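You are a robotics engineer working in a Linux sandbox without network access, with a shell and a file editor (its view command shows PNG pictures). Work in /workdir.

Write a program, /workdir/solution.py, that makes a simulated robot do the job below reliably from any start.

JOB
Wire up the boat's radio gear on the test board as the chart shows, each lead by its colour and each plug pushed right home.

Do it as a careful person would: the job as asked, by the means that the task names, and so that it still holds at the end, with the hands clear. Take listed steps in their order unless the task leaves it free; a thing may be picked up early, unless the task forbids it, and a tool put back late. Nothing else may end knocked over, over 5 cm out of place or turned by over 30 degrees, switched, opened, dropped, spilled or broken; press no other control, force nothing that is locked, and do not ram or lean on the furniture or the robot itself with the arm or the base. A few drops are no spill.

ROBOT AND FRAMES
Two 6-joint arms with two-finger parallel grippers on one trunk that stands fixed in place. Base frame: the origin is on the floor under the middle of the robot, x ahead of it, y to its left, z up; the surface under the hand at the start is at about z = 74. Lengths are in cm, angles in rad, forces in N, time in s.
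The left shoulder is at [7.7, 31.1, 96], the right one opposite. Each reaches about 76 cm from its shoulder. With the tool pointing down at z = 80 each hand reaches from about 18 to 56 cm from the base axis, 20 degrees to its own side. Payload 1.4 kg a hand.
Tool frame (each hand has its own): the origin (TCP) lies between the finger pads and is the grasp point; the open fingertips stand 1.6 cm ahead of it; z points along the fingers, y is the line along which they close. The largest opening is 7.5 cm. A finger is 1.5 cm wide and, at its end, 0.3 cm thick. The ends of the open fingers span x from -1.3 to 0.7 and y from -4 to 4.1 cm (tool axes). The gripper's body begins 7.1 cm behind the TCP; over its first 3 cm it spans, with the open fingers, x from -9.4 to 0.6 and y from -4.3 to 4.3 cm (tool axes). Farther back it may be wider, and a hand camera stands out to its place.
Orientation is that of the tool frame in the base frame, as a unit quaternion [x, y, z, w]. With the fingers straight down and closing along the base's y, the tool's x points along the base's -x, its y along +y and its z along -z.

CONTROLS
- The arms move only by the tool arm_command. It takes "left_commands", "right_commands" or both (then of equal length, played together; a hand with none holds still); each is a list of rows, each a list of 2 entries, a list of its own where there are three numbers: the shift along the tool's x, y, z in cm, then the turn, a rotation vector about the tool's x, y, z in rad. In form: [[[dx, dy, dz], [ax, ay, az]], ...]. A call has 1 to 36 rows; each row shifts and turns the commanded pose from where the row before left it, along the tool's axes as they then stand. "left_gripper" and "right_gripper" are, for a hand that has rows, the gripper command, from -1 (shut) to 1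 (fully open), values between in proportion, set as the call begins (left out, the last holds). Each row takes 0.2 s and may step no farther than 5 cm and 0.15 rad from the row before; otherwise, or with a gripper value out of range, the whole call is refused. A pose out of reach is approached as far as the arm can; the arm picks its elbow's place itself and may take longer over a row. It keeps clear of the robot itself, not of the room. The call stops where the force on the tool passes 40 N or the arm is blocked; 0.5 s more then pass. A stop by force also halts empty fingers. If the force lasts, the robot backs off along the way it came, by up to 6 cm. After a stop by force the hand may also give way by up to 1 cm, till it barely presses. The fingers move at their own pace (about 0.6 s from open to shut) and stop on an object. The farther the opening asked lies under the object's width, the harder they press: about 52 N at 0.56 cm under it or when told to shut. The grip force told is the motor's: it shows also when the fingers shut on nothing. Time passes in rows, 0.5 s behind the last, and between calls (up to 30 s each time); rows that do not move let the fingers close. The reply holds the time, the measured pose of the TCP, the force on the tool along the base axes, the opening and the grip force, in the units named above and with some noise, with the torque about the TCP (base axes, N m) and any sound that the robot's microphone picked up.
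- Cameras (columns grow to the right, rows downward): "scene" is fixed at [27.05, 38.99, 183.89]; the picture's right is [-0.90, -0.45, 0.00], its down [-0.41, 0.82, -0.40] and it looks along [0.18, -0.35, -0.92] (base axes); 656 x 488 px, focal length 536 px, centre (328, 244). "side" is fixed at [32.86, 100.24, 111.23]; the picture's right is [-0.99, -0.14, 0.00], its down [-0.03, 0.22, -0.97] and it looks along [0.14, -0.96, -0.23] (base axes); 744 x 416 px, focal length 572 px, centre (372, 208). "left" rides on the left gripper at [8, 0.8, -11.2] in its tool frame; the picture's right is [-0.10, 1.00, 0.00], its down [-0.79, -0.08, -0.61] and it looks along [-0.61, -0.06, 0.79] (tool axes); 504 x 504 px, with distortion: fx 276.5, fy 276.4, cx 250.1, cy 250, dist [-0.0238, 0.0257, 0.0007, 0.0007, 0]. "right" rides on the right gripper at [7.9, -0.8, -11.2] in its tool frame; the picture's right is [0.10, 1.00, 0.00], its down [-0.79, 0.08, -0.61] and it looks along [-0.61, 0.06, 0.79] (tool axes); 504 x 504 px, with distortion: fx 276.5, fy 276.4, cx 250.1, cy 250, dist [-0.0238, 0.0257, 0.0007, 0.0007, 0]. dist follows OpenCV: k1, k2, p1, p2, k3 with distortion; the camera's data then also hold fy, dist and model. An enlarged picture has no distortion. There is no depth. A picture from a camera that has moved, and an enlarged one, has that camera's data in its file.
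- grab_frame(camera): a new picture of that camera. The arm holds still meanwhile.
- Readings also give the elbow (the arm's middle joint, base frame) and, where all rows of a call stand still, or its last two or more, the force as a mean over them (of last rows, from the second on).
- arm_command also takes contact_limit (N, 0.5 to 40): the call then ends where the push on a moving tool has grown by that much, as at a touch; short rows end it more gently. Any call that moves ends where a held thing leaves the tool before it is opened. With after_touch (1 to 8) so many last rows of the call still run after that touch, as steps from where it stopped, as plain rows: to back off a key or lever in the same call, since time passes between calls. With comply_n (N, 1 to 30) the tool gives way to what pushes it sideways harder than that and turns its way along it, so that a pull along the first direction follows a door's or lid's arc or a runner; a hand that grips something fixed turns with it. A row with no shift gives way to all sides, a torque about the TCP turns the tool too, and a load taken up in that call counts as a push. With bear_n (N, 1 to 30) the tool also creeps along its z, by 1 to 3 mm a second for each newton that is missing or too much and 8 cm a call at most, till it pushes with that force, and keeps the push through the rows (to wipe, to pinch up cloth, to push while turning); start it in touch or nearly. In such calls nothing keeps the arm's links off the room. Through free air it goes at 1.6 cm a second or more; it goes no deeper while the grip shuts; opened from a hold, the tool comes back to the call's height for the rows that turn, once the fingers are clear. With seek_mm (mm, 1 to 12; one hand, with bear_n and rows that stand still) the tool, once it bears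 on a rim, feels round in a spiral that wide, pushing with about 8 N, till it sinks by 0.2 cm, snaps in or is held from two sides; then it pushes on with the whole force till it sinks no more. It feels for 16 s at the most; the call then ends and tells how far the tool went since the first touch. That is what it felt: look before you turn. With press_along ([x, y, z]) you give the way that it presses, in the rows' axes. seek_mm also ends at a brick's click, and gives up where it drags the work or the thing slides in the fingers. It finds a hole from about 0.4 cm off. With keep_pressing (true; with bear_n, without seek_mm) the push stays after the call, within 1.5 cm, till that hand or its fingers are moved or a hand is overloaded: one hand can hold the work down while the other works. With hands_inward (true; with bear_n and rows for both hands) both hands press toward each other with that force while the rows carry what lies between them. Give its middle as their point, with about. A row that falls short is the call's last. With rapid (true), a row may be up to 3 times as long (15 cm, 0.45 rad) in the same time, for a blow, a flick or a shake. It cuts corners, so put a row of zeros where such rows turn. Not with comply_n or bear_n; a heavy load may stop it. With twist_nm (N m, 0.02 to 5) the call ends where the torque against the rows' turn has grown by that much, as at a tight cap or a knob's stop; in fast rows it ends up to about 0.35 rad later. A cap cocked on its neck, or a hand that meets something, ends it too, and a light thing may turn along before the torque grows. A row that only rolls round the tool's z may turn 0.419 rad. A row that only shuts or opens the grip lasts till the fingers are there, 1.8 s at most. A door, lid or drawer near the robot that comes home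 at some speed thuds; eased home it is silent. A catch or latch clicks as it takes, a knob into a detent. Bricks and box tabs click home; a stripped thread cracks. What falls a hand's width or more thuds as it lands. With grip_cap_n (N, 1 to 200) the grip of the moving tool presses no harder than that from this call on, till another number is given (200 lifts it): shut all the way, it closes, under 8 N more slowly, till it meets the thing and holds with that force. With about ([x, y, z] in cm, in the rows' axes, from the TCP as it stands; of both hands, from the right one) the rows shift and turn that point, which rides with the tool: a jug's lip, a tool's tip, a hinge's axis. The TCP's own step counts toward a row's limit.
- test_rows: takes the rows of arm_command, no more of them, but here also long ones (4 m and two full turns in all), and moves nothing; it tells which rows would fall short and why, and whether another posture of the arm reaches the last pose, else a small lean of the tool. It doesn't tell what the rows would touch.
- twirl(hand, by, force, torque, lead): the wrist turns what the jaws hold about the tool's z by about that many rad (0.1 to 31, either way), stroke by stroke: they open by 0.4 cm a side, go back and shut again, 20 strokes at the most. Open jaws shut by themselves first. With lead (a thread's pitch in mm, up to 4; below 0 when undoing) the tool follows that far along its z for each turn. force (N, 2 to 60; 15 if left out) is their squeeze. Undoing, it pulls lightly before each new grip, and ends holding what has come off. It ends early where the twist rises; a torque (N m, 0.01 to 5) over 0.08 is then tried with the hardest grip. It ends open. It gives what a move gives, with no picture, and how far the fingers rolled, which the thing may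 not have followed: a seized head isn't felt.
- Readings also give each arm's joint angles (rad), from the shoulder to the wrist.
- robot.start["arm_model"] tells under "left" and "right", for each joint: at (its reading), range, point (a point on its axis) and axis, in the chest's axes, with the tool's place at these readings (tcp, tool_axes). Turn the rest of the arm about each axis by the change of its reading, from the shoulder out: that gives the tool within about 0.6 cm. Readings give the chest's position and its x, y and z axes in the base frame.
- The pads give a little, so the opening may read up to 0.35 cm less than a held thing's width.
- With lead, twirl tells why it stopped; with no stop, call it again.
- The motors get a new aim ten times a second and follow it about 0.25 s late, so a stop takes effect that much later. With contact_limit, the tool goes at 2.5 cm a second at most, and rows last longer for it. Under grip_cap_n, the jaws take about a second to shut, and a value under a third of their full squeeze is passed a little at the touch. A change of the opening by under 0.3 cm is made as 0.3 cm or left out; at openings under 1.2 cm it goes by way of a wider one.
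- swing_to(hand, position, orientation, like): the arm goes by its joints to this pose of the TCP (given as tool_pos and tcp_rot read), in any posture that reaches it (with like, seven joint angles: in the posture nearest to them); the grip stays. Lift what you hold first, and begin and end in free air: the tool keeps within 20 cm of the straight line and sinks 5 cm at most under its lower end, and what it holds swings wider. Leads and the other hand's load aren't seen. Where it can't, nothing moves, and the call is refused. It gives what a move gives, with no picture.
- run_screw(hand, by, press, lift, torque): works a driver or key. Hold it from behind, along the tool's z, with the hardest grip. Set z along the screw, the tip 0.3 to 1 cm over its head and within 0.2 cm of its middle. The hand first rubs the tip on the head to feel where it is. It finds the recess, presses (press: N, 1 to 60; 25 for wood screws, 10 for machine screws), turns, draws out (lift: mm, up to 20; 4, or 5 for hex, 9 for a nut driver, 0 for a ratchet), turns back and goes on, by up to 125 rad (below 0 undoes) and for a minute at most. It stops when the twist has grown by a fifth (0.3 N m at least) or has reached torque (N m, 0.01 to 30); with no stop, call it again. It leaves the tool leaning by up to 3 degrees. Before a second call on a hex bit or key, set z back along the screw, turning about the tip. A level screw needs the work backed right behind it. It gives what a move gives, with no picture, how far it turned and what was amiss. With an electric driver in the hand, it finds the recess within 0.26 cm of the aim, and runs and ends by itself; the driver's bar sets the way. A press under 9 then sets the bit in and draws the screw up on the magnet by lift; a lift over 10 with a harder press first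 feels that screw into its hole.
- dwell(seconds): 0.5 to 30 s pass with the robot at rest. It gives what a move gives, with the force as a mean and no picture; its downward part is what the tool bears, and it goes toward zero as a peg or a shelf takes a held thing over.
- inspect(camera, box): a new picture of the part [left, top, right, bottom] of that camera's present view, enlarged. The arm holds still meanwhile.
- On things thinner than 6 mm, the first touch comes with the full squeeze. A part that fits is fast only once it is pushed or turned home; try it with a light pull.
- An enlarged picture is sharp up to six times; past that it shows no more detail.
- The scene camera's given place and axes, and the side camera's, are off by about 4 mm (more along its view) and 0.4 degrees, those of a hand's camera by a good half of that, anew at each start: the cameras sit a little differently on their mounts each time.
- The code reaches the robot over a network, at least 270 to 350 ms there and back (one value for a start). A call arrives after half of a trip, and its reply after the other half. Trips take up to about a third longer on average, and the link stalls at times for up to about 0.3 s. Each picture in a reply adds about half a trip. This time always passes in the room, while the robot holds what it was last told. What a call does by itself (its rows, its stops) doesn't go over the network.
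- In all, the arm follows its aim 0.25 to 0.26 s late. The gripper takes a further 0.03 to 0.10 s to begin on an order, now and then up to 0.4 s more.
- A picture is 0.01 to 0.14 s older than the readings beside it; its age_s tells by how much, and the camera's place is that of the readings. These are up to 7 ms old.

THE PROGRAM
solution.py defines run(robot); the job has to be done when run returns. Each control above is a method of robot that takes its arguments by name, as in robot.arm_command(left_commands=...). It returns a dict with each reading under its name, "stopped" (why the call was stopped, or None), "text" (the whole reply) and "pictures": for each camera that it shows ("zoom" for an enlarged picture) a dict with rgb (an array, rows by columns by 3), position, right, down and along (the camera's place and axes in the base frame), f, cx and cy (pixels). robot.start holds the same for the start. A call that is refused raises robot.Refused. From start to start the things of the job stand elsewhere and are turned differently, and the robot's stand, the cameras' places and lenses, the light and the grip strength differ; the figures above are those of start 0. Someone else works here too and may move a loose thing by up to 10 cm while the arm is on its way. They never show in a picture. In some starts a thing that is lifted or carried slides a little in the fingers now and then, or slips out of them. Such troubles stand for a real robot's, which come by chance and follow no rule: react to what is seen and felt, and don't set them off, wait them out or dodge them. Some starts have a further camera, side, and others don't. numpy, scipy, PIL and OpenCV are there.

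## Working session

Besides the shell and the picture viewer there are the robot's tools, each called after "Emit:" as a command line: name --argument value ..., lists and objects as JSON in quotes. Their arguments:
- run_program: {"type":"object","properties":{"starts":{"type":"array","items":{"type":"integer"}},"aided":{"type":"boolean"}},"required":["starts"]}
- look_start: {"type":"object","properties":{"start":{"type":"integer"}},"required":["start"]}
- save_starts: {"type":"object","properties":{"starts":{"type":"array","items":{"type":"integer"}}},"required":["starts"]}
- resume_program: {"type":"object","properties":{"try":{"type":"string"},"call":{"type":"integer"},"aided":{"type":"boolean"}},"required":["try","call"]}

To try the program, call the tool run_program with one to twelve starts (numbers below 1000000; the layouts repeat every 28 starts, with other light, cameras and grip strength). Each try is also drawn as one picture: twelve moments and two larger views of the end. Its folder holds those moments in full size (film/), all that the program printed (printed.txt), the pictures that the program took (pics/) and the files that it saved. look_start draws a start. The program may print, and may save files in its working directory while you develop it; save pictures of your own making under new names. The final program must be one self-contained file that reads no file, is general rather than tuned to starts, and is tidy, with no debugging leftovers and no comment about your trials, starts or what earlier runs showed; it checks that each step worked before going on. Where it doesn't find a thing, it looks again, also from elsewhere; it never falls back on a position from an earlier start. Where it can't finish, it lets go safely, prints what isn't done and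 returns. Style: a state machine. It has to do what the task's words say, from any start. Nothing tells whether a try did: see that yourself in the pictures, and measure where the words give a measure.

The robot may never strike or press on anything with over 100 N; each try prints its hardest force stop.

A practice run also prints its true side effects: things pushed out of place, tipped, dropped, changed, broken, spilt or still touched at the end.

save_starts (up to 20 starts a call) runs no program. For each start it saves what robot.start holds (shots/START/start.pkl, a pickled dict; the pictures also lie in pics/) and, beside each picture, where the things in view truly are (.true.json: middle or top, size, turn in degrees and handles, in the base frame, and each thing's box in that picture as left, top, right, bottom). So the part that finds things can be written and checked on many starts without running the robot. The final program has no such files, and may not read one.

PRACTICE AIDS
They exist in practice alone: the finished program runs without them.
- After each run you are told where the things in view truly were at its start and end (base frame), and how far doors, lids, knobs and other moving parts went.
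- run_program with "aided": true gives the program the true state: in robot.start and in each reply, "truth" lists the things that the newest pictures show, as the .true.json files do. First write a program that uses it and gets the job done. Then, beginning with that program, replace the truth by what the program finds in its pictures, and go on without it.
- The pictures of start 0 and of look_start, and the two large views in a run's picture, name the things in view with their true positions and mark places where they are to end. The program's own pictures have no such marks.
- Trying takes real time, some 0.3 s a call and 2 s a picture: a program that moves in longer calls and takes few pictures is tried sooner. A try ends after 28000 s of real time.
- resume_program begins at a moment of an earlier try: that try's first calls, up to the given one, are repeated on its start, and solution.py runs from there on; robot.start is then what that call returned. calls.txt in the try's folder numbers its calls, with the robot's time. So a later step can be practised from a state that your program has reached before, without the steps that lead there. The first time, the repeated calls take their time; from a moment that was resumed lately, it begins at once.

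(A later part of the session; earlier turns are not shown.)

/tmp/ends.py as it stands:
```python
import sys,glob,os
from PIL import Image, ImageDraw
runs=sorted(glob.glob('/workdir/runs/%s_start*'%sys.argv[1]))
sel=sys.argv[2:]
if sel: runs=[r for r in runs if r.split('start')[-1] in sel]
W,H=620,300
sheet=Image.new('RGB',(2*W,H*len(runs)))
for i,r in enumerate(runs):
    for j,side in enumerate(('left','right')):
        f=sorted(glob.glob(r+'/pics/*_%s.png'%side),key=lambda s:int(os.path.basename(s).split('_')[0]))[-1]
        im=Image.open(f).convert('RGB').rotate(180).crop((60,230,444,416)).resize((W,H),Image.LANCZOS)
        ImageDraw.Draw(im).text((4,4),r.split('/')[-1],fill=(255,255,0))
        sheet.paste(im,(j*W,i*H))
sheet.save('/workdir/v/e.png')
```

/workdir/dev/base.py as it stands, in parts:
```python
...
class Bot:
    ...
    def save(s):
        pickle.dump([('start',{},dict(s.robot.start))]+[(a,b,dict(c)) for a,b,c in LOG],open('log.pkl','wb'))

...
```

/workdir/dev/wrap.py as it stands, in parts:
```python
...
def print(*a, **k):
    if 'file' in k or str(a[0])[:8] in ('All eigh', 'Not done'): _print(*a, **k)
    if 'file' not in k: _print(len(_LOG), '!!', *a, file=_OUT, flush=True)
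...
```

View /workdir/v/e.png

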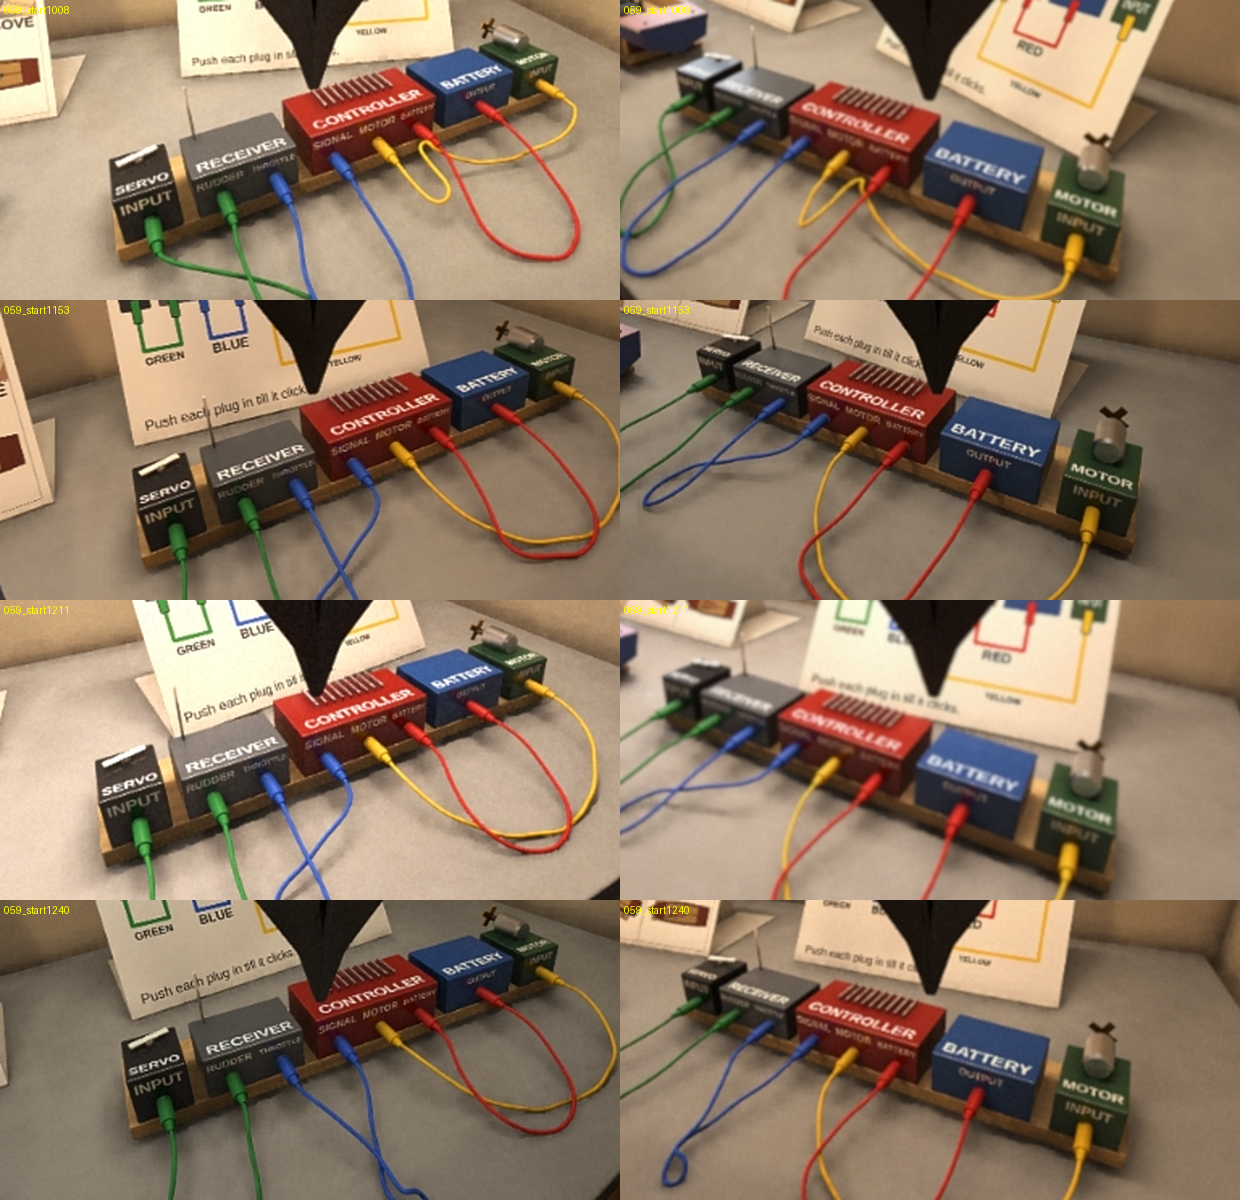

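Emit:
run_program --starts '[1356,1385,1414,1443,1472,1501,1530,1559,1588,1617,1646,1675]' --aided false

```text
start 1356: the program ran to its end; ended at 769 s after 385 calls; force stops 0; side effects: none; picture: runs/060_start1356/film.png
truly, at the start (base frame, cm): green lead middle [54.6, 21.3, 74.2]; green plug middle [36.6, 24.4, 74.6], turned 80.0 degrees; green plug middle [72.7, 18.3, 74.6], turned -100.0 degrees; blue lead middle [37.7, -5.4, 74.2]; blue plug middle [38.2, 12.9, 74.6], turned -1.0 degrees; blue plug middle [37.3, -23.7, 74.6], turned 179.0 degrees; yellow lead middle [31.9, -5.2, 74.2]; yellow plug middle [32.8, 15.4, 74.6], turned -2.0 degrees; yellow plug middle [31.1, -25.7, 74.6], turned 178.0 degrees; red lead middle [50.6, -39.9, 74.2]; red plug middle [32.7, -37.6, 74.6], turned 82.0 degrees; red plug middle [68.5, -42.5, 74.6], turned -98.0 degrees; radio test board middle [50.5, -8.1, 80.2], turned -98.0 degrees; scrap tray middle [33.5, 36.0, 75.4], turned -90.0 degrees
truly, at the end (base frame, cm): green lead middle [37.7, 14.9, 76.0]; green plug middle [46.9, 9.6, 77.7], turned -97.0 degrees; green plug middle [47.8, 15.8, 77.7], turned -99.0 degrees; blue lead middle [37.9, 5.8, 76.0]; blue plug middle [45.3, -1.4, 77.7], turned -99.0 degrees; blue plug middle [46.2, 4.7, 77.7], turned -98.0 degrees; yellow lead middle [33.6, -16.2, 75.7]; yellow plug middle [44.4, -6.4, 77.7], turned -98.0 degrees; yellow plug middle [41.0, -29.6, 77.7], turned -98.0 degrees; red lead middle [33.4, -15.4, 76.0]; red plug middle [43.6, -11.3, 77.6], turned 87.0 degrees; red plug middle [42.4, -20.0, 77.6], turned 79.0 degrees; scrap tray middle [33.5, 36.0, 75.4], turned -90.0 degrees; motor clamp middle [31.8, 52.0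, 74.5], turned -95.0 degrees; thumb nut middle [37.3, 52.0, 74.8], turned 0.0 degrees; launch hull middle [47.0, 50.0, 79.0], turned -90.0 degrees
take: the plug sits badly in the fingers
All eight plugs are home.

start 1385: the program ran to its end; ended at 825 s after 410 calls; force stops 0; side effects: none; picture: runs/060_start1385/film.png
truly, at the start (base frame, cm): green lead middle [53.4, 33.9, 74.2]; green plug middle [35.3, 36.3, 74.6], turned 82.0 degrees; green plug middle [71.5, 31.4, 74.6], turned -98.0 degrees; blue lead middle [46.6, 0.5, 74.2]; blue plug middle [48.3, 18.7, 74.6], turned -5.0 degrees; blue plug middle [44.9, -17.7, 74.6], turned 175.0 degrees; yellow lead middle [37.6, 7.7, 74.2]; yellow plug middle [38.5, 28.2, 74.6], turned -3.0 degrees; yellow plug middle [36.7, -12.9, 74.6], turned 177.0 degrees; red lead middle [61.8, -30.1, 74.2]; red plug middle [43.9, -27.6, 74.6], turned 82.0 degrees; red plug middle [79.7, -32.7, 74.6], turned -98.0 degrees; scrap tray middle [38.5, 46.0, 75.4], turned -90.0 degrees; radio test board middle [58.5, 3.9, 80.2], turned -94.0 degrees
truly, at the end (base frame, cm): green lead middle [44.4, 24.0, 76.1]; green plug middle [53.7, 21.3, 77.7], turned 87.0 degrees; green plug middle [54.2, 27.5, 77.7], turned 84.0 degrees; blue lead middle [43.3, 14.6, 75.9]; blue plug middle [53.3, 16.4, 77.7], turned -95.0 degrees; blue plug middle [52.9, 10.2, 77.7], turned -94.0 degrees; yellow lead middle [42.2, -5.4, 75.7]; yellow plug middle [52.2, 5.2, 77.7], turned -93.0 degrees; yellow plug middle [50.4, -18.2, 77.7], turned -94.0 degrees; red lead middle [42.0, -3.7, 76.2]; red plug middle [51.9, 0.3, 77.7], turned -94.0 degrees; red plug middle [51.2, -8.6, 77.8], turned -96.0 degrees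; scrap tray middle [38.5, 46.0, 75.4], turned -90.0 degrees; motor clamp middle [36.8, 62.0, 74.5], turned -95.0 degrees; thumb nut middle [42.3, 62.0, 74.8], turned 0.0 degrees; launch hull middle [52.0, 60.0, 79.0], turned -90.0 degrees
sight_board: the plug sits badly in the fingers
All eight plugs are home.

start 1414: the program ran to its end; ended at 888 s after 424 calls; force stops 0; side effects: none; picture: runs/060_start1414/film.png
truly, at the start (base frame, cm): green lead middle [55.0, 13.8, 74.2]; green plug middle [36.7, 13.8, 74.6], turned 90.0 degrees; green plug middle [73.3, 13.7, 74.6], turned -90.0 degrees; blue lead middle [42.5, -11.9, 74.2]; blue plug middle [42.8, 6.4, 74.6], turned -1.0 degrees; blue plug middle [42.3, -30.2, 74.6], turned 179.0 degrees; yellow lead middle [37.9, -20.8, 74.2]; yellow plug middle [39.7, -0.4, 74.6], turned -5.0 degrees; yellow plug middle [36.1, -41.3, 74.6], turned 175.0 degrees; red lead middle [58.9, -49.9, 74.2]; red plug middle [41.4, -54.4, 74.6], turned 104.0 degrees; scrap tray middle [38.5, 26.0, 75.4], turned -90.0 degrees; radio test board middle [55.4, -13.8, 80.2], turned -101.0 degrees
truly, at the end (base frame, cm): green lead middle [43.6, 7.5, 75.8]; green plug middle [52.5, 4.0, 77.7], turned -101.0 degrees; green plug middle [53.7, 10.1, 77.7], turned -101.0 degrees; blue lead middle [43.2, 0.4, 76.0]; blue plug middle [50.5, -7.0, 77.7], turned -101.0 degrees; blue plug middle [51.6, -0.9, 77.7], turned -100.0 degrees; yellow lead middle [38.3, -21.3, 75.7]; yellow plug middle [49.4, -11.9, 77.7], turned -100.0 degrees; yellow plug middle [45.1, -35.0, 77.7], turned -100.0 degrees; red lead middle [38.6, -18.5, 75.9]; red plug middle [48.4, -16.8, 77.7], turned -99.0 degrees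; red plug middle [46.8, -25.5, 77.7], turned -100.0 degrees; motor clamp middle [36.8, 42.0, 74.5], turned -95.0 degrees; scrap tray middle [38.5, 26.0, 75.4], turned -90.0 degrees; thumb nut middle [42.3, 42.0, 74.8], turned 0.0 degrees; launch hull middle [52.0, 40.0, 79.0], turned -90.0 degrees
All eight plugs are home.

start 1443: the program ran to its end; ended at 908 s after 428 calls; force stops 1, the hardest at 40 N; side effects: none; picture: runs/060_start1443/film.png
truly, at the start (base frame, cm): green lead middle [48.6, 36.3, 74.2]; green plug middle [30.3, 37.3, 74.6], turned 87.0 degrees; green plug middle [66.9, 35.2, 74.6], turned -93.0 degrees; blue lead middle [39.0, -1.9, 74.2]; blue plug middle [35.9, 16.1, 74.6], turned 10.0 degrees; blue plug middle [42.2, -20.0, 74.6], turned -170.0 degrees; yellow lead middle [28.8, -0.8, 74.2]; yellow plug middle [29.8, 19.8, 74.6], turned -3.0 degrees; yellow plug middle [27.9, -21.3, 74.6], turned 177.0 degrees; red lead middle [51.0, -30.7, 74.2]; red plug middle [33.1, -28.5, 74.6], turned 83.0 degrees; red plug middle [68.9, -33.1, 74.6], turned -97.0 degrees; radio test board middle [53.5, 1.9, 80.2], turned -96.0 degrees; scrap tray middle [33.5, 46.0, 75.4], turned -90.0 degrees
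truly, at the end (base frame, cm): green lead middle [39.7, 23.9, 76.3]; green plug middle [49.2, 19.4, 77.7], turned 83.0 degrees; green plug middle [49.8, 25.6, 77.7], turned 86.0 degrees; blue lead middle [40.3, 15.2, 76.0]; blue plug middle [48.0, 8.3, 77.7], turned -96.0 degrees; blue plug middle [48.7, 14.5, 77.7], turned -96.0 degrees; yellow lead middle [36.9, -7.2, 75.6]; yellow plug middle [47.3, 3.3, 77.7], turned -95.0 degrees; yellow plug middle [44.9, -20.0, 77.7], turned -96.0 degrees; red lead middle [37.0, -4.4, 75.9]; red plug middle [46.8, -1.6, 77.7], turned -96.0 degrees; red plug middle [45.9, -10.4, 77.7], turned -95.0 degrees; scrap tray middle [33.5, 46.0, 75.4], turned -90.0 degrees; motor clamp middle [31.8, 62.0, 74.5], turned -95.0 degrees; launch hull middle [47.0, 60.0, 79.0], turned -90.0 degrees; thumb nut middle [37.3, 62.0, 74.8], turned 0.0 degrees
All eight plugs are home.

start 1472: the program ran to its end; ended at 1346 s after 652 calls; force stops 0; side effects: none; picture: runs/060_start1472/film.png
truly, at the start (base frame, cm): green lead middle [59.1, 26.1, 74.2]; green plug middle [40.8, 25.7, 74.6], turned 91.0 degrees; green plug middle [77.3, 26.3, 74.6], turned -89.0 degrees; blue lead middle [41.8, 0.1, 74.2]; blue plug middle [42.7, 18.4, 74.6], turned -3.0 degrees; blue plug middle [41.0, -18.1, 74.6], turned 177.0 degrees; yellow lead middle [36.2, -3.3, 74.2]; yellow plug middle [38.8, 17.1, 74.6], turned -7.0 degrees; yellow plug middle [33.8, -23.7, 74.6], turned 173.0 degrees; red lead middle [55.2, -28.1, 74.2]; red plug middle [37.4, -30.7, 74.6], turned 97.0 degrees; scrap tray middle [38.5, 41.0, 75.4], turned -90.0 degrees; motor clamp middle [36.8, 57.0, 74.5], turned -95.0 degrees; radio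 test board middle [53.5, -1.6, 80.4], turned -96.0 degrees; thumb nut middle [42.3, 57.0, 74.8], turned 0.0 degrees; launch hull middle [52.0, 55.0, 79.0], turned -90.0 degrees
truly, at the end (base frame, cm): green lead middle [43.9, 18.2, 76.1]; green plug middle [51.4, 17.2, 77.7], turned -106.0 degrees; green plug middle [53.2, 23.2, 77.7], turned 73.0 degrees; blue lead middle [39.9, 12.6, 75.6]; blue plug middle [50.0, 12.4, 77.7], turned -107.0 degrees; blue plug middle [48.3, 6.5, 77.7], turned -106.0 degrees; yellow lead middle [36.7, -6.6, 76.2]; yellow plug middle [46.5, 1.8, 77.7], turned -115.0 degrees; yellow plug middle [39.8, -20.7, 77.7], turned 70.0 degrees; red lead middle [35.1, -5.5, 76.6]; red plug middle [45.2, -3.0, 77.8], turned -110.0 degrees; red plug middle [42.7, -11.5, 77.7], turned -107.0 degrees; scrap tray middle [38.5, 41.0, 75.4], turned -90.0 degrees; motor clamp middle [36.8, 57.0, 74.5], turned -95.0 degrees; thumb nut middle [42.3, 57.0, 74.8], turned 0.0 degrees; launch hull middle [52.0, 55.0, 79.0], turned -90.0 degrees
lay_down: the lead is caught
lay_down: the hand does not get to the spot
lay_down: the lead is caught
lay_down: the lead is caught
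take: the fingers have not got it alone (opening 0.48 cm)
All eight plugs are home.

start 1501: the program ran to its end; ended at 999 s after 459 calls; force stops 1, the hardest at 40 N; side effects: none; picture: runs/060_start1501/film.png
truly, at the start (base frame, cm): green lead middle [52.2, 23.8, 74.2]; green plug middle [34.1, 26.5, 74.6], turned 81.0 degrees; green plug middle [70.3, 21.0, 74.6], turned -99.0 degrees; blue lead middle [40.5, -8.2, 74.2]; blue plug middle [42.3, 10.0, 74.6], turned -6.0 degrees; blue plug middle [38.7, -26.4, 74.6], turned 174.0 degrees; yellow lead middle [31.7, -10.5, 74.2]; yellow plug middle [33.1, 10.0, 74.6], turned -4.0 degrees; yellow plug middle [30.5, -31.1, 74.6], turned 176.0 degrees; red lead middle [56.6, -37.1, 74.2]; red plug middle [38.9, -33.5, 74.6], turned 78.0 degrees; red plug middle [74.3, -40.8, 74.6], turned -102.0 degrees; radio test board middle [51.9, -4.0, 80.2], turned -94.0 degrees; scrap tray middle [33.5, 36.0, 75.4], turned -90.0 degrees
truly, at the end (base frame, cm): green lead middle [37.4, 17.4, 75.9]; green plug middle [47.0, 13.4, 77.7], turned -94.0 degrees; green plug middle [47.4, 19.6, 77.7], turned -94.0 degrees; blue lead middle [38.3, 8.9, 76.0]; blue plug middle [46.2, 2.2, 77.7], turned -94.0 degrees; blue plug middle [46.6, 8.4, 77.7], turned -94.0 degrees; yellow lead middle [35.7, -13.5, 75.8]; yellow plug middle [45.6, -2.8, 77.7], turned -93.0 degrees; yellow plug middle [44.1, -26.2, 77.7], turned -93.0 degrees; red lead middle [35.7, -11.0, 76.0]; red plug middle [45.3, -7.8, 77.7], turned -89.0 degrees; red plug middle [44.8, -16.6, 77.7], turned -92.0 degrees; scrap tray middle [33.5, 36.0, 75.4], turned -90.0 degrees; motor clamp middle [31.8, 52.0, 74.5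], turned -95.0 degrees; thumb nut middle [37.3, 52.0, 74.8], turned 0.0 degrees; launch hull middle [47.0, 50.0, 79.0], turned -90.0 degrees
take: the plug sits badly in the fingers
All eight plugs are home.

start 1530: the program ran to its end; ended at 835 s after 404 calls; force stops 0; side effects: none; picture: runs/060_start1530/film.png
truly, at the start (base frame, cm): green lead middle [47.5, 28.8, 74.2]; green plug middle [29.3, 26.8, 74.6], turned 96.0 degrees; green plug middle [65.7, 30.8, 74.6], turned -84.0 degrees; blue lead middle [38.4, -2.6, 74.2]; blue plug middle [37.2, 15.6, 74.6], turned 4.0 degrees; blue plug middle [39.5, -20.9, 74.6], turned -176.0 degrees; yellow lead middle [41.2, 3.0, 74.2]; yellow plug middle [38.0, 23.3, 74.6], turned 9.0 degrees; yellow plug middle [44.6, -17.3, 74.6], turned -171.0 degrees; red lead middle [49.8, -34.6, 74.2]; red plug middle [31.9, -36.4, 74.6], turned 95.0 degrees; red plug middle [67.8, -33.0, 74.6], turned -85.0 degrees; radio test board middle [53.5, -1.5, 80.2], turned -92.0 degrees; scrap tray middle [33.5, 41.0, 75.4], turned -90.0 degrees
truly, at the end (base frame, cm): green lead middle [38.3, 20.6, 76.1]; green plug middle [47.9, 15.7, 77.7], turned -91.0 degrees; green plug middle [48.1, 21.9, 77.7], turned -92.0 degrees; blue lead middle [39.5, 5.2, 75.9]; blue plug middle [47.5, 4.5, 77.7], turned -92.0 degrees; blue plug middle [47.7, 10.7, 77.7], turned -92.0 degrees; yellow lead middle [37.5, -12.4, 76.1]; yellow plug middle [47.1, -0.5, 77.7], turned 89.0 degrees; yellow plug middle [46.4, -24.0, 77.7], turned -100.0 degrees; red lead middle [37.5, -8.7, 75.9]; red plug middle [47.0, -5.5, 77.7], turned -92.0 degrees; red plug middle [46.7, -14.3, 77.7], turned -91.0 degrees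; scrap tray middle [33.5, 41.0, 75.4], turned -90.0 degrees; motor clamp middle [31.8, 57.0, 74.5], turned -95.0 degrees; launch hull middle [47.0, 55.0, 79.0], turned -90.0 degrees; thumb nut middle [37.3, 57.0, 74.8], turned 0.0 degrees
All eight plugs are home.

start 1559: the program ran to its end; ended at 855 s after 427 calls; force stops 1, the hardest at 40 N; side effects: none; picture: runs/060_start1559/film.png
truly, at the start (base frame, cm): green lead middle [61.1, 26.9, 74.2]; green plug middle [42.8, 27.4, 74.6], turned 89.0 degrees; blue lead middle [42.9, -1.3, 74.2]; blue plug middle [43.2, 17.0, 74.6], turned -1.0 degrees; blue plug middle [42.7, -19.6, 74.6], turned 179.0 degrees; yellow lead middle [33.8, -8.7, 74.2]; yellow plug middle [34.9, 11.8, 74.6], turned -3.0 degrees; yellow plug middle [32.7, -29.3, 74.6], turned 177.0 degrees; red lead middle [61.3, -36.2, 74.2]; red plug middle [43.3, -35.4, 74.6], turned 87.0 degrees; radio test board middle [54.4, -4.1, 80.2], turned -90.0 degrees; scrap tray middle [38.5, 36.0, 75.4], turned -90.0 degrees
truly, at the end (base frame, cm): green lead middle [38.6, 16.8, 76.0]; green plug middle [48.4, 13.0, 77.7], turned -90.0 degrees; green plug middle [48.5, 19.2, 77.7], turned -91.0 degrees; blue lead middle [40.4, 8.3, 76.1]; blue plug middle [48.3, 1.8, 77.7], turned -91.0 degrees; blue plug middle [48.4, 8.0, 77.7], turned -90.0 degrees; yellow lead middle [38.7, -15.1, 76.0]; yellow plug middle [48.1, -3.2, 77.7], turned 101.0 degrees; yellow plug middle [47.9, -26.7, 77.7], turned 89.0 degrees; red lead middle [38.6, -13.7, 76.3]; red plug middle [48.1, -8.2, 77.7], turned 91.0 degrees; red plug middle [48.0, -17.1, 77.7], turned 92.0 degrees; scrap tray middle [38.5, 36.0, 75.4],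 turned -90.0 degrees; motor clamp middle [36.8, 52.0, 74.5], turned -95.0 degrees; thumb nut middle [42.3, 52.0, 74.8], turned 0.0 degrees; launch hull middle [52.0, 50.0, 79.0], turned -90.0 degrees
take: the plug does not show between the fingers
take: the plug does not show between the fingers
All eight plugs are home.

start 1588: the program ran to its end; ended at 1323 s after 636 calls; force stops 1, the hardest at 40 N; side effects: none; picture: runs/060_start1588/film.png
truly, at the start (base frame, cm): green lead middle [54.0, 14.3, 74.2]; green plug middle [35.8, 12.7, 74.6], turned 95.0 degrees; green plug middle [72.2, 15.9, 74.6], turned -85.0 degrees; blue lead middle [43.4, -8.6, 74.2]; blue plug middle [43.4, 9.7, 74.6], turned 0.0 degrees; blue plug middle [43.4, -26.9, 74.6], turned 180.0 degrees; yellow lead middle [38.6, -16.1, 74.2]; yellow plug middle [34.5, 4.1, 74.6], turned 12.0 degrees; yellow plug middle [42.8, -36.2, 74.6], turned -168.0 degrees; red lead middle [61.2, -47.8, 74.2]; red plug middle [43.4, -51.0, 74.6], turned 100.0 degrees; red plug middle [79.0, -44.9, 74.6], turned -80.0 degrees; radio test board middle [54.9, -14.2, 80.2], turned -83.0 degrees; scrap tray middle [38.5, 26.0, 75.4], turned -90.0 degrees
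truly, at the end (base frame, cm): green lead middle [40.4, 5.5, 75.7]; green plug middle [45.9, 8.0, 77.7], turned -83.0 degrees; green plug middle [46.7, 1.8, 77.7], turned 97.0 degrees; blue lead middle [40.5, -3.9, 76.3]; blue plug middle [48.1, -9.3, 77.7], turned -83.0 degrees; blue plug middle [47.3, -3.1, 77.7], turned -82.0 degrees; yellow lead middle [41.3, -27.6, 75.9]; yellow plug middle [48.5, -14.3, 77.7], turned 98.0 degrees; yellow plug middle [51.6, -37.6, 77.7], turned 97.0 degrees; red lead middle [40.3, -24.3, 75.9]; red plug middle [49.2, -19.2, 77.7], turned -83.0 degrees; red plug middle [50.3, -28.0, 77.7], turned -82.0 degrees; scrap tray middle [38.5, 26.0, 75.4], turned -90.0 degrees; launch hull middle [52.0, 40.0, 79.0], turned -90.0 degrees
sight_board: the plug sits badly in the fingers
take: the fingers have not got it alone (opening 0.49 cm)
All eight plugs are home.

start 1617: the program ran to its end; ended at 785 s after 383 calls; force stops 1, the hardest at 40 N; side effects: none; picture: runs/060_start1617/film.png
truly, at the start (base frame, cm): green lead middle [48.0, 25.9, 74.2]; green plug middle [29.7, 26.3, 74.6], turned 89.0 degrees; green plug middle [66.3, 25.4, 74.6], turned -91.0 degrees; blue lead middle [37.8, -3.1, 74.2]; blue plug middle [36.6, 15.1, 74.6], turned 4.0 degrees; blue plug middle [39.0, -21.4, 74.6], turned -176.0 degrees; yellow lead middle [29.2, -7.5, 74.2]; yellow plug middle [29.9, 13.1, 74.6], turned -2.0 degrees; yellow plug middle [28.5, -28.0, 74.6], turned 178.0 degrees; red lead middle [53.9, -33.7, 74.2]; red plug middle [35.9, -35.5, 74.6], turned 96.0 degrees; red plug middle [71.8, -31.7, 74.6], turned -84.0 degrees; radio test board middle [50.2, -7.7, 80.3], turned -97.0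 degrees; scrap tray middle [33.5, 36.0, 75.4], turned -90.0 degrees
truly, at the end (base frame, cm): green lead middle [36.7, 15.4, 76.1]; green plug middle [45.8, 10.1, 77.7], turned -97.0 degrees; green plug middle [46.9, 16.2, 77.7], turned -101.0 degrees; blue lead middle [36.8, 6.9, 76.0]; blue plug middle [43.7, -0.9, 77.7], turned -101.0 degrees; blue plug middle [44.8, 5.2, 77.7], turned -100.0 degrees; yellow lead middle [31.4, -15.0, 75.8]; yellow plug middle [42.6, -5.8, 77.7], turned -100.0 degrees; yellow plug middle [38.3, -28.9, 77.7], turned -101.0 degrees; red lead middle [31.3, -15.0, 76.6]; red plug middle [41.7, -10.7, 77.7], turned 81.0 degrees; red plug middle [40.1, -19.3, 77.7], turned 80.0 degrees; scrap tray middle [33.5, 36.0, 75.4], turned -90.0 degrees; launch hull middle [47.0, 50.0, 79.0], turned -90.0 degrees; radio test board middle [48.7, -7.7, 80.2], turned -101.0 degrees
All eight plugs are home.

start 1646: the program ran to its end; ended at 1048 s after 497 calls; force stops 0; side effects: none; picture: runs/060_start1646/film.png
truly, at the start (base frame, cm): green lead middle [58.2, 15.9, 74.2]; green plug middle [40.0, 14.3, 74.6], turned 95.0 degrees; green plug middle [76.5, 17.5, 74.6], turned -85.0 degrees; blue lead middle [43.3, -10.0, 74.2]; blue plug middle [43.3, 8.3, 74.6], turned 0.0 degrees; blue plug middle [43.4, -28.3, 74.6], turned -180.0 degrees; yellow lead middle [34.0, -12.5, 74.2]; yellow plug middle [35.0, 8.1, 74.6], turned -3.0 degrees; yellow plug middle [33.1, -33.0, 74.6], turned 177.0 degrees; red lead middle [60.2, -37.9, 74.2]; red plug middle [42.1, -38.6, 74.6], turned 92.0 degrees; motor clamp middle [36.8, 47.0, 74.5], turned -95.0 degrees; scrap tray middle [38.5, 31.0, 75.4],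 turned -90.0 degrees; thumb nut middle [42.3, 47.0, 74.8], turned 0.0 degrees; launch hull middle [52.0, 45.0, 79.0], turned -90.0 degrees; new motor middle [39.4, 59.2, 75.1], turned -86.0 degrees
truly, at the end (base frame, cm): green lead middle [42.8, 10.5, 75.6]; green plug middle [52.0, 6.9, 77.7], turned -98.0 degrees; green plug middle [52.9, 13.1, 77.7], turned -99.0 degrees; blue lead middle [43.0, 3.0, 76.0]; blue plug middle [50.4, -4.1, 77.7], turned -98.0 degrees; blue plug middle [51.3, 2.0, 77.7], turned -98.0 degrees; yellow lead middle [38.7, -18.9, 75.8]; yellow plug middle [49.4, -9.1, 77.7], turned -97.0 degrees; yellow plug middle [46.1, -32.3, 77.7], turned -98.0 degrees; red lead middle [38.6, -18.3, 76.2]; red plug middle [48.7, -14.0, 77.7], turned 81.0 degrees; red plug middle [47.5, -22.8, 77.7], turned 83.0 degrees; scrap tray middle [38.5, 31.0, 75.4], turned -90.0 degrees; motor clamp middle [36.8, 47.0, 74.5], turned -95.0 degrees; thumb nut middle [42.3, 47.0, 74.8], turned 0.0 degrees; launch hull middle [52.0, 45.0, 79.0], turned -90.0 degrees
approach: the plug sits badly in the fingers
take: the plug sits badly in the fingers
All eight plugs are home.

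start 1675: the program ran to its end; ended at 868 s after 413 calls; force stops 0; side effects: none; picture: runs/060_start1675/film.png
truly, at the start (base frame, cm): green lead middle [54.6, 15.6, 74.2]; green plug middle [36.3, 16.3, 74.6], turned 88.0 degrees; green plug middle [72.9, 14.9, 74.6], turned -92.0 degrees; blue lead middle [42.2, -17.3, 74.2]; blue plug middle [43.0, 1.0, 74.6], turned -2.0 degrees; blue plug middle [41.4, -35.6, 74.6], turned 178.0 degrees; yellow lead middle [36.4, -20.2, 74.2]; yellow plug middle [38.0, 0.4, 74.6], turned -4.0 degrees; yellow plug middle [34.9, -40.7, 74.6], turned 176.0 degrees; red lead middle [52.9, -44.6, 74.2]; red plug middle [34.9, -46.5, 74.6], turned 96.0 degrees; red plug middle [70.9, -42.9, 74.6], turned -84.0 degrees; radio test board middle [52.9, -14.7, 80.2], turned -86.0 degrees; scrap tray middle [38.5, 26.0, 75.4], turned -90.0 degrees
truly, at the end (base frame, cm): green lead middle [36.6, 2.4, 76.5]; green plug middle [45.9, 1.8, 77.7], turned 90.0 degrees; green plug middle [45.4, 8.0, 77.7], turned 94.0 degrees; blue lead middle [38.1, -3.6, 76.0]; blue plug middle [46.8, -9.3, 77.7], turned -86.0 degrees; blue plug middle [46.3, -3.1, 77.7], turned -85.0 degrees; yellow lead middle [38.6, -26.4, 75.7]; yellow plug middle [46.9, -14.3, 77.7], turned -86.0 degrees; yellow plug middle [48.8, -37.7, 77.7], turned -86.0 degrees; red lead middle [38.2, -23.7, 75.8]; red plug middle [47.3, -19.3, 77.7], turned -85.0 degrees; red plug middle [48.0, -28.1, 77.7], turned -86.0 degrees; motor clamp middle [36.8, 42.0, 74.5], turned -95.0 degrees; scrap tray middle [38.5, 26.0, 75.4], turned -90.0 degrees; thumb nut middle [42.3, 42.0, 74.8], turned 0.0 degrees; launch hull middle [52.0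, 40.0, 79.0], turned -90.0 degrees
All eight plugs are home.
```

```bash
cd /workdir && python /tmp/ends.py 060 1472 1588 1559 1530 && grep -n -i -E 'thud|force|blocked' runs/060_start14{43,72}/calls.txt runs/060_start1{501,559,588,617}/calls.txt | cut -c1-220 | head -20; head -5 runs/060_start1472/calls.txt | cut -c1-200
```

```text
1 1.2 s swing_to
2 3.0 s swing_to
3 5.2 s arm_command
4 5.6 s grab_frame
5 10.1 s grab_frame
```

View /workdir/v/e.png

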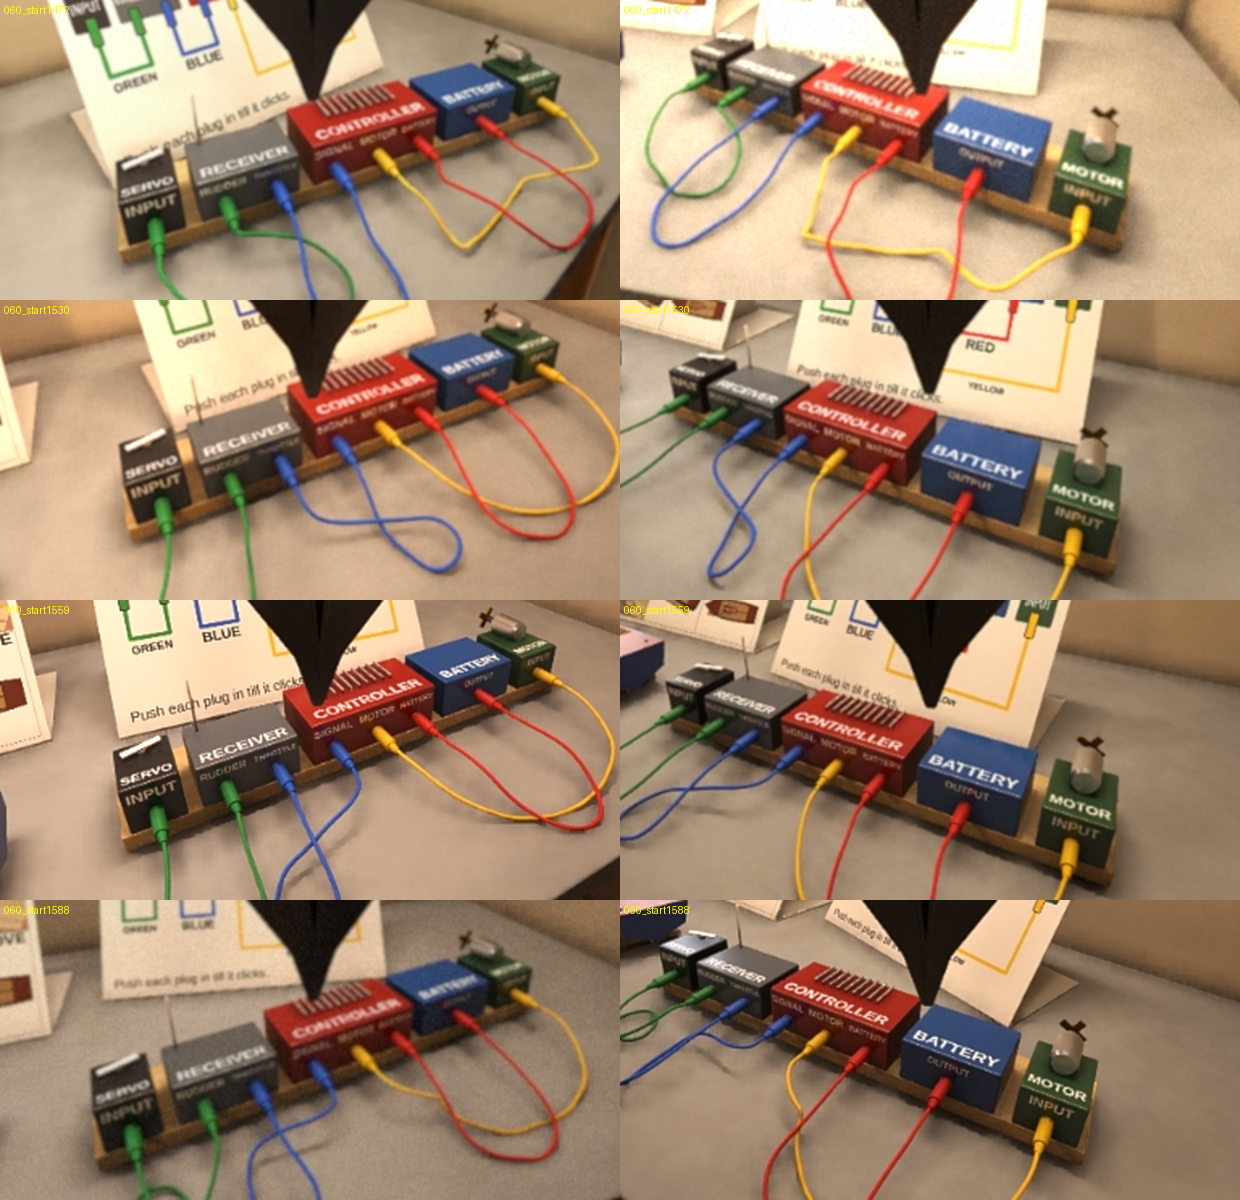

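View /workdir/runs/060_start1472/film.png

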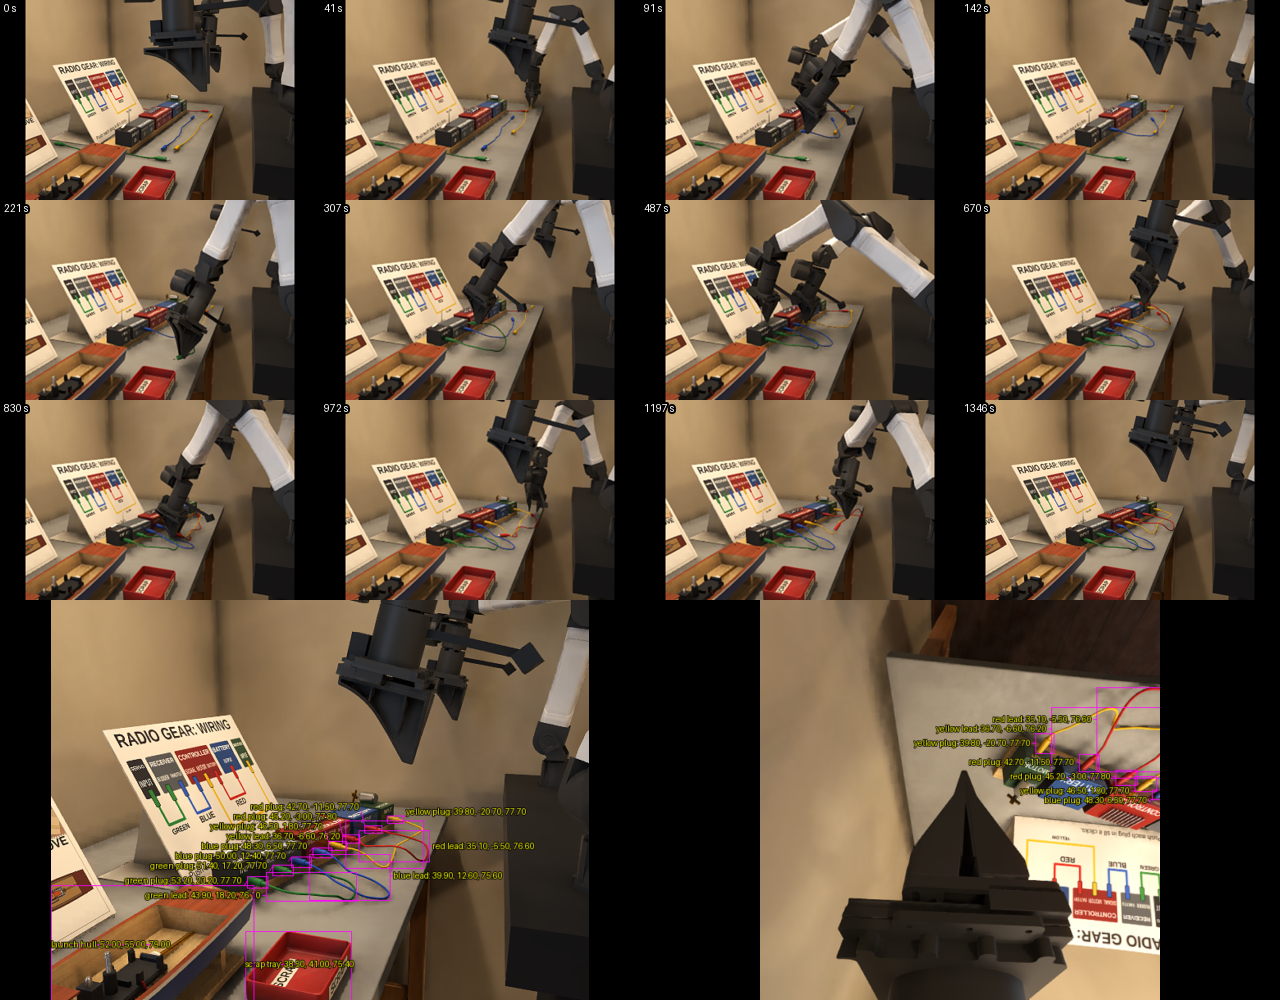

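```bash
cd /workdir && cat > /tmp/seq.py <<'E'
import sys,glob,os
from PIL import Image, ImageDraw
r='/workdir/runs/'+sys.argv[1]; lo,hi=int(sys.argv[2]),int(sys.argv[3]); pat=sys.argv[4] if len(sys.argv)>4 else '*'
fs=sorted(glob.glob(r+'/pics/*_%s.png'%pat),key=lambda s:int(os.path.basename(s).split('_')[0]))
fs=[f for f in fs if lo<=int(os.path.basename(f).split('_')[0])<=hi]
print([os.path.basename(f)[:-4] for f in fs])
S=int(os.environ.get('S',320));n=1280//S
fs=fs[:n*n]
sheet=Image.new('RGB',(n*S,S*((len(fs)+n-1)//n)))
for i,f in enumerate(fs):
    im=Image.open(f).convert('RGB').rotate(180)
    if 'zoom' not in f: im=im.crop((102,204,402,504))
    im=im.resize((S,S),Image.LANCZOS)
    ImageDraw.Draw(im).text((4,4),os.path.basename(f),fill=(255,255,0))
    sheet.paste(im,(i%n*S,i//n*S))
sheet.save('/workdir/v/s.png')
E
python /tmp/seq.py 060_start1472 270 800 right; grep -n grab_frame runs/060_start1472/calls.txt | awk '{printf "%s:%s ", $1,$2}' | sed -E 's/[0-9]+:([0-9]+):/\1@/g'
```

```text
['283_right', '296_right', '317_right', '352_right', '365_right', '391_right', '420_right', '455_right', '460_right', '465_right', '491_right', '514_right', '528_right', '550_right', '576_right', '609_right', '624_right', '648_right', '671_right', '709_right']
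4@5.6 5@10.1 25@50.7 26@51.4 39@78.4 63@137.6 64@138.2 101@201.7 102@202.3 114@225.6 135@274.8 136@275.5 149@304.2 167@343.4 168@344.1 183@377.7 202@419.8 203@420.6 216@450.4 240@509.8 241@510.5 253@536.3 271@575.7 272@576.5 304@635.5 305@636.3 318@667.1 341@722.8 342@723.5 369@775.6 370@779.5 402@837.9 403@838.6 407@847.6 408@848.2 412@858.9 413@863.3 437@911.8 438@912.5 459@955.8 460@956.5 473@985.2 493@1029.6 494@1030.4 519@1077.9 520@1078.5 550@1136.4 551@1137.1 565@1170.3 566@1171.0 588@1212.8 589@1213.6 611@1257.6 612@1258.3 625@1285.9 647@1334.9 648@1335.6 
```

View /workdir/v/s.png

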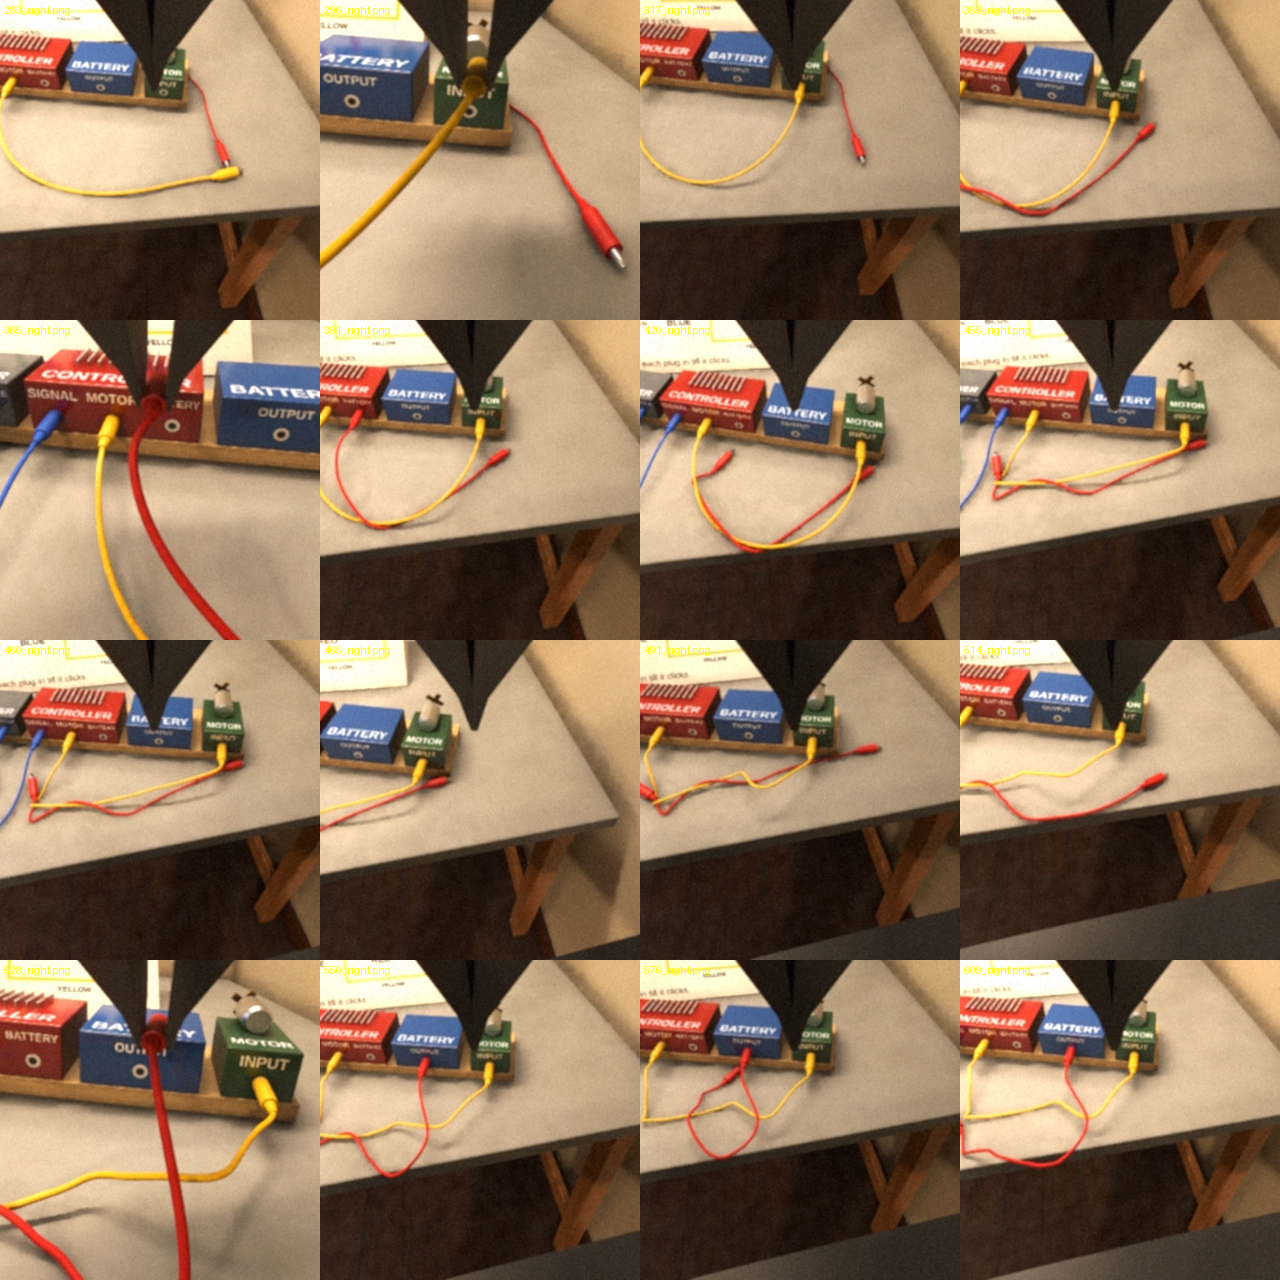

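```bash
cd /workdir && python /tmp/seq.py 060_start1472 390 492 && sed -n '342,403p' runs/060_start1472/calls.txt | awk '{printf "%s@%s:%s ", $1,$2,substr($4,1,5)}'
```

```text
['390_left', '391_right', '396_zoom', '405_zoom', '407_zoom', '419_left', '420_right', '426_zoom', '454_left', '455_right', '459_left', '460_right', '464_left', '465_right', '471_zoom', '478_zoom', '490_left', '491_right']
342@723.5:grab_ 343@730.3:swing 344@731.9:swing 345@734.0:arm_c 346@736.1:arm_c 347@736.5:inspe 348@738.8:arm_c 349@741.5:arm_c 350@743.8:arm_c 351@746.0:arm_c 352@748.3:arm_c 353@750.2:arm_c 354@752.5:arm_c 355@752.8:inspe 356@754.5:arm_c 357@754.9:inspe 358@756.8:arm_c 359@758.5:arm_c 360@760.0:arm_c 361@761.4:arm_c 362@762.7:arm_c 363@765.4:arm_c 364@767.2:arm_c 365@770.1:arm_c 366@771.6:swing 367@773.3:swing 368@775.3:arm_c 369@775.6:grab_ 370@779.5:grab_ 371@784.5:swing 372@786.0:swing 373@788.1:arm_c 374@790.2:arm_c 375@790.5:inspe 376@793.0:arm_c 377@795.9:arm_c 378@797.8:arm_c 379@799.8:arm_c 380@801.2:arm_c 381@802.7:arm_c 382@804.2:arm_c 383@806.0:arm_c 384@807.5:arm_c 385@809.0:arm_c 386@810.7:arm_c 387@812.8:arm_c 388@814.3:arm_c 389@815.7:arm_c 390@817.2:arm_c 391@818.9:arm_c 392@820.9:arm_c 393@822.4:arm_c 394@823.8:arm_c 395@825.1:arm_c 396@828.2:arm_c 397@830.1:arm_c 398@832.5:arm_c 399@833.9:swing 400@835.7:swing 401@837.5:arm_c 402@837.9:grab_ 403@838.6:grab_ 
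```

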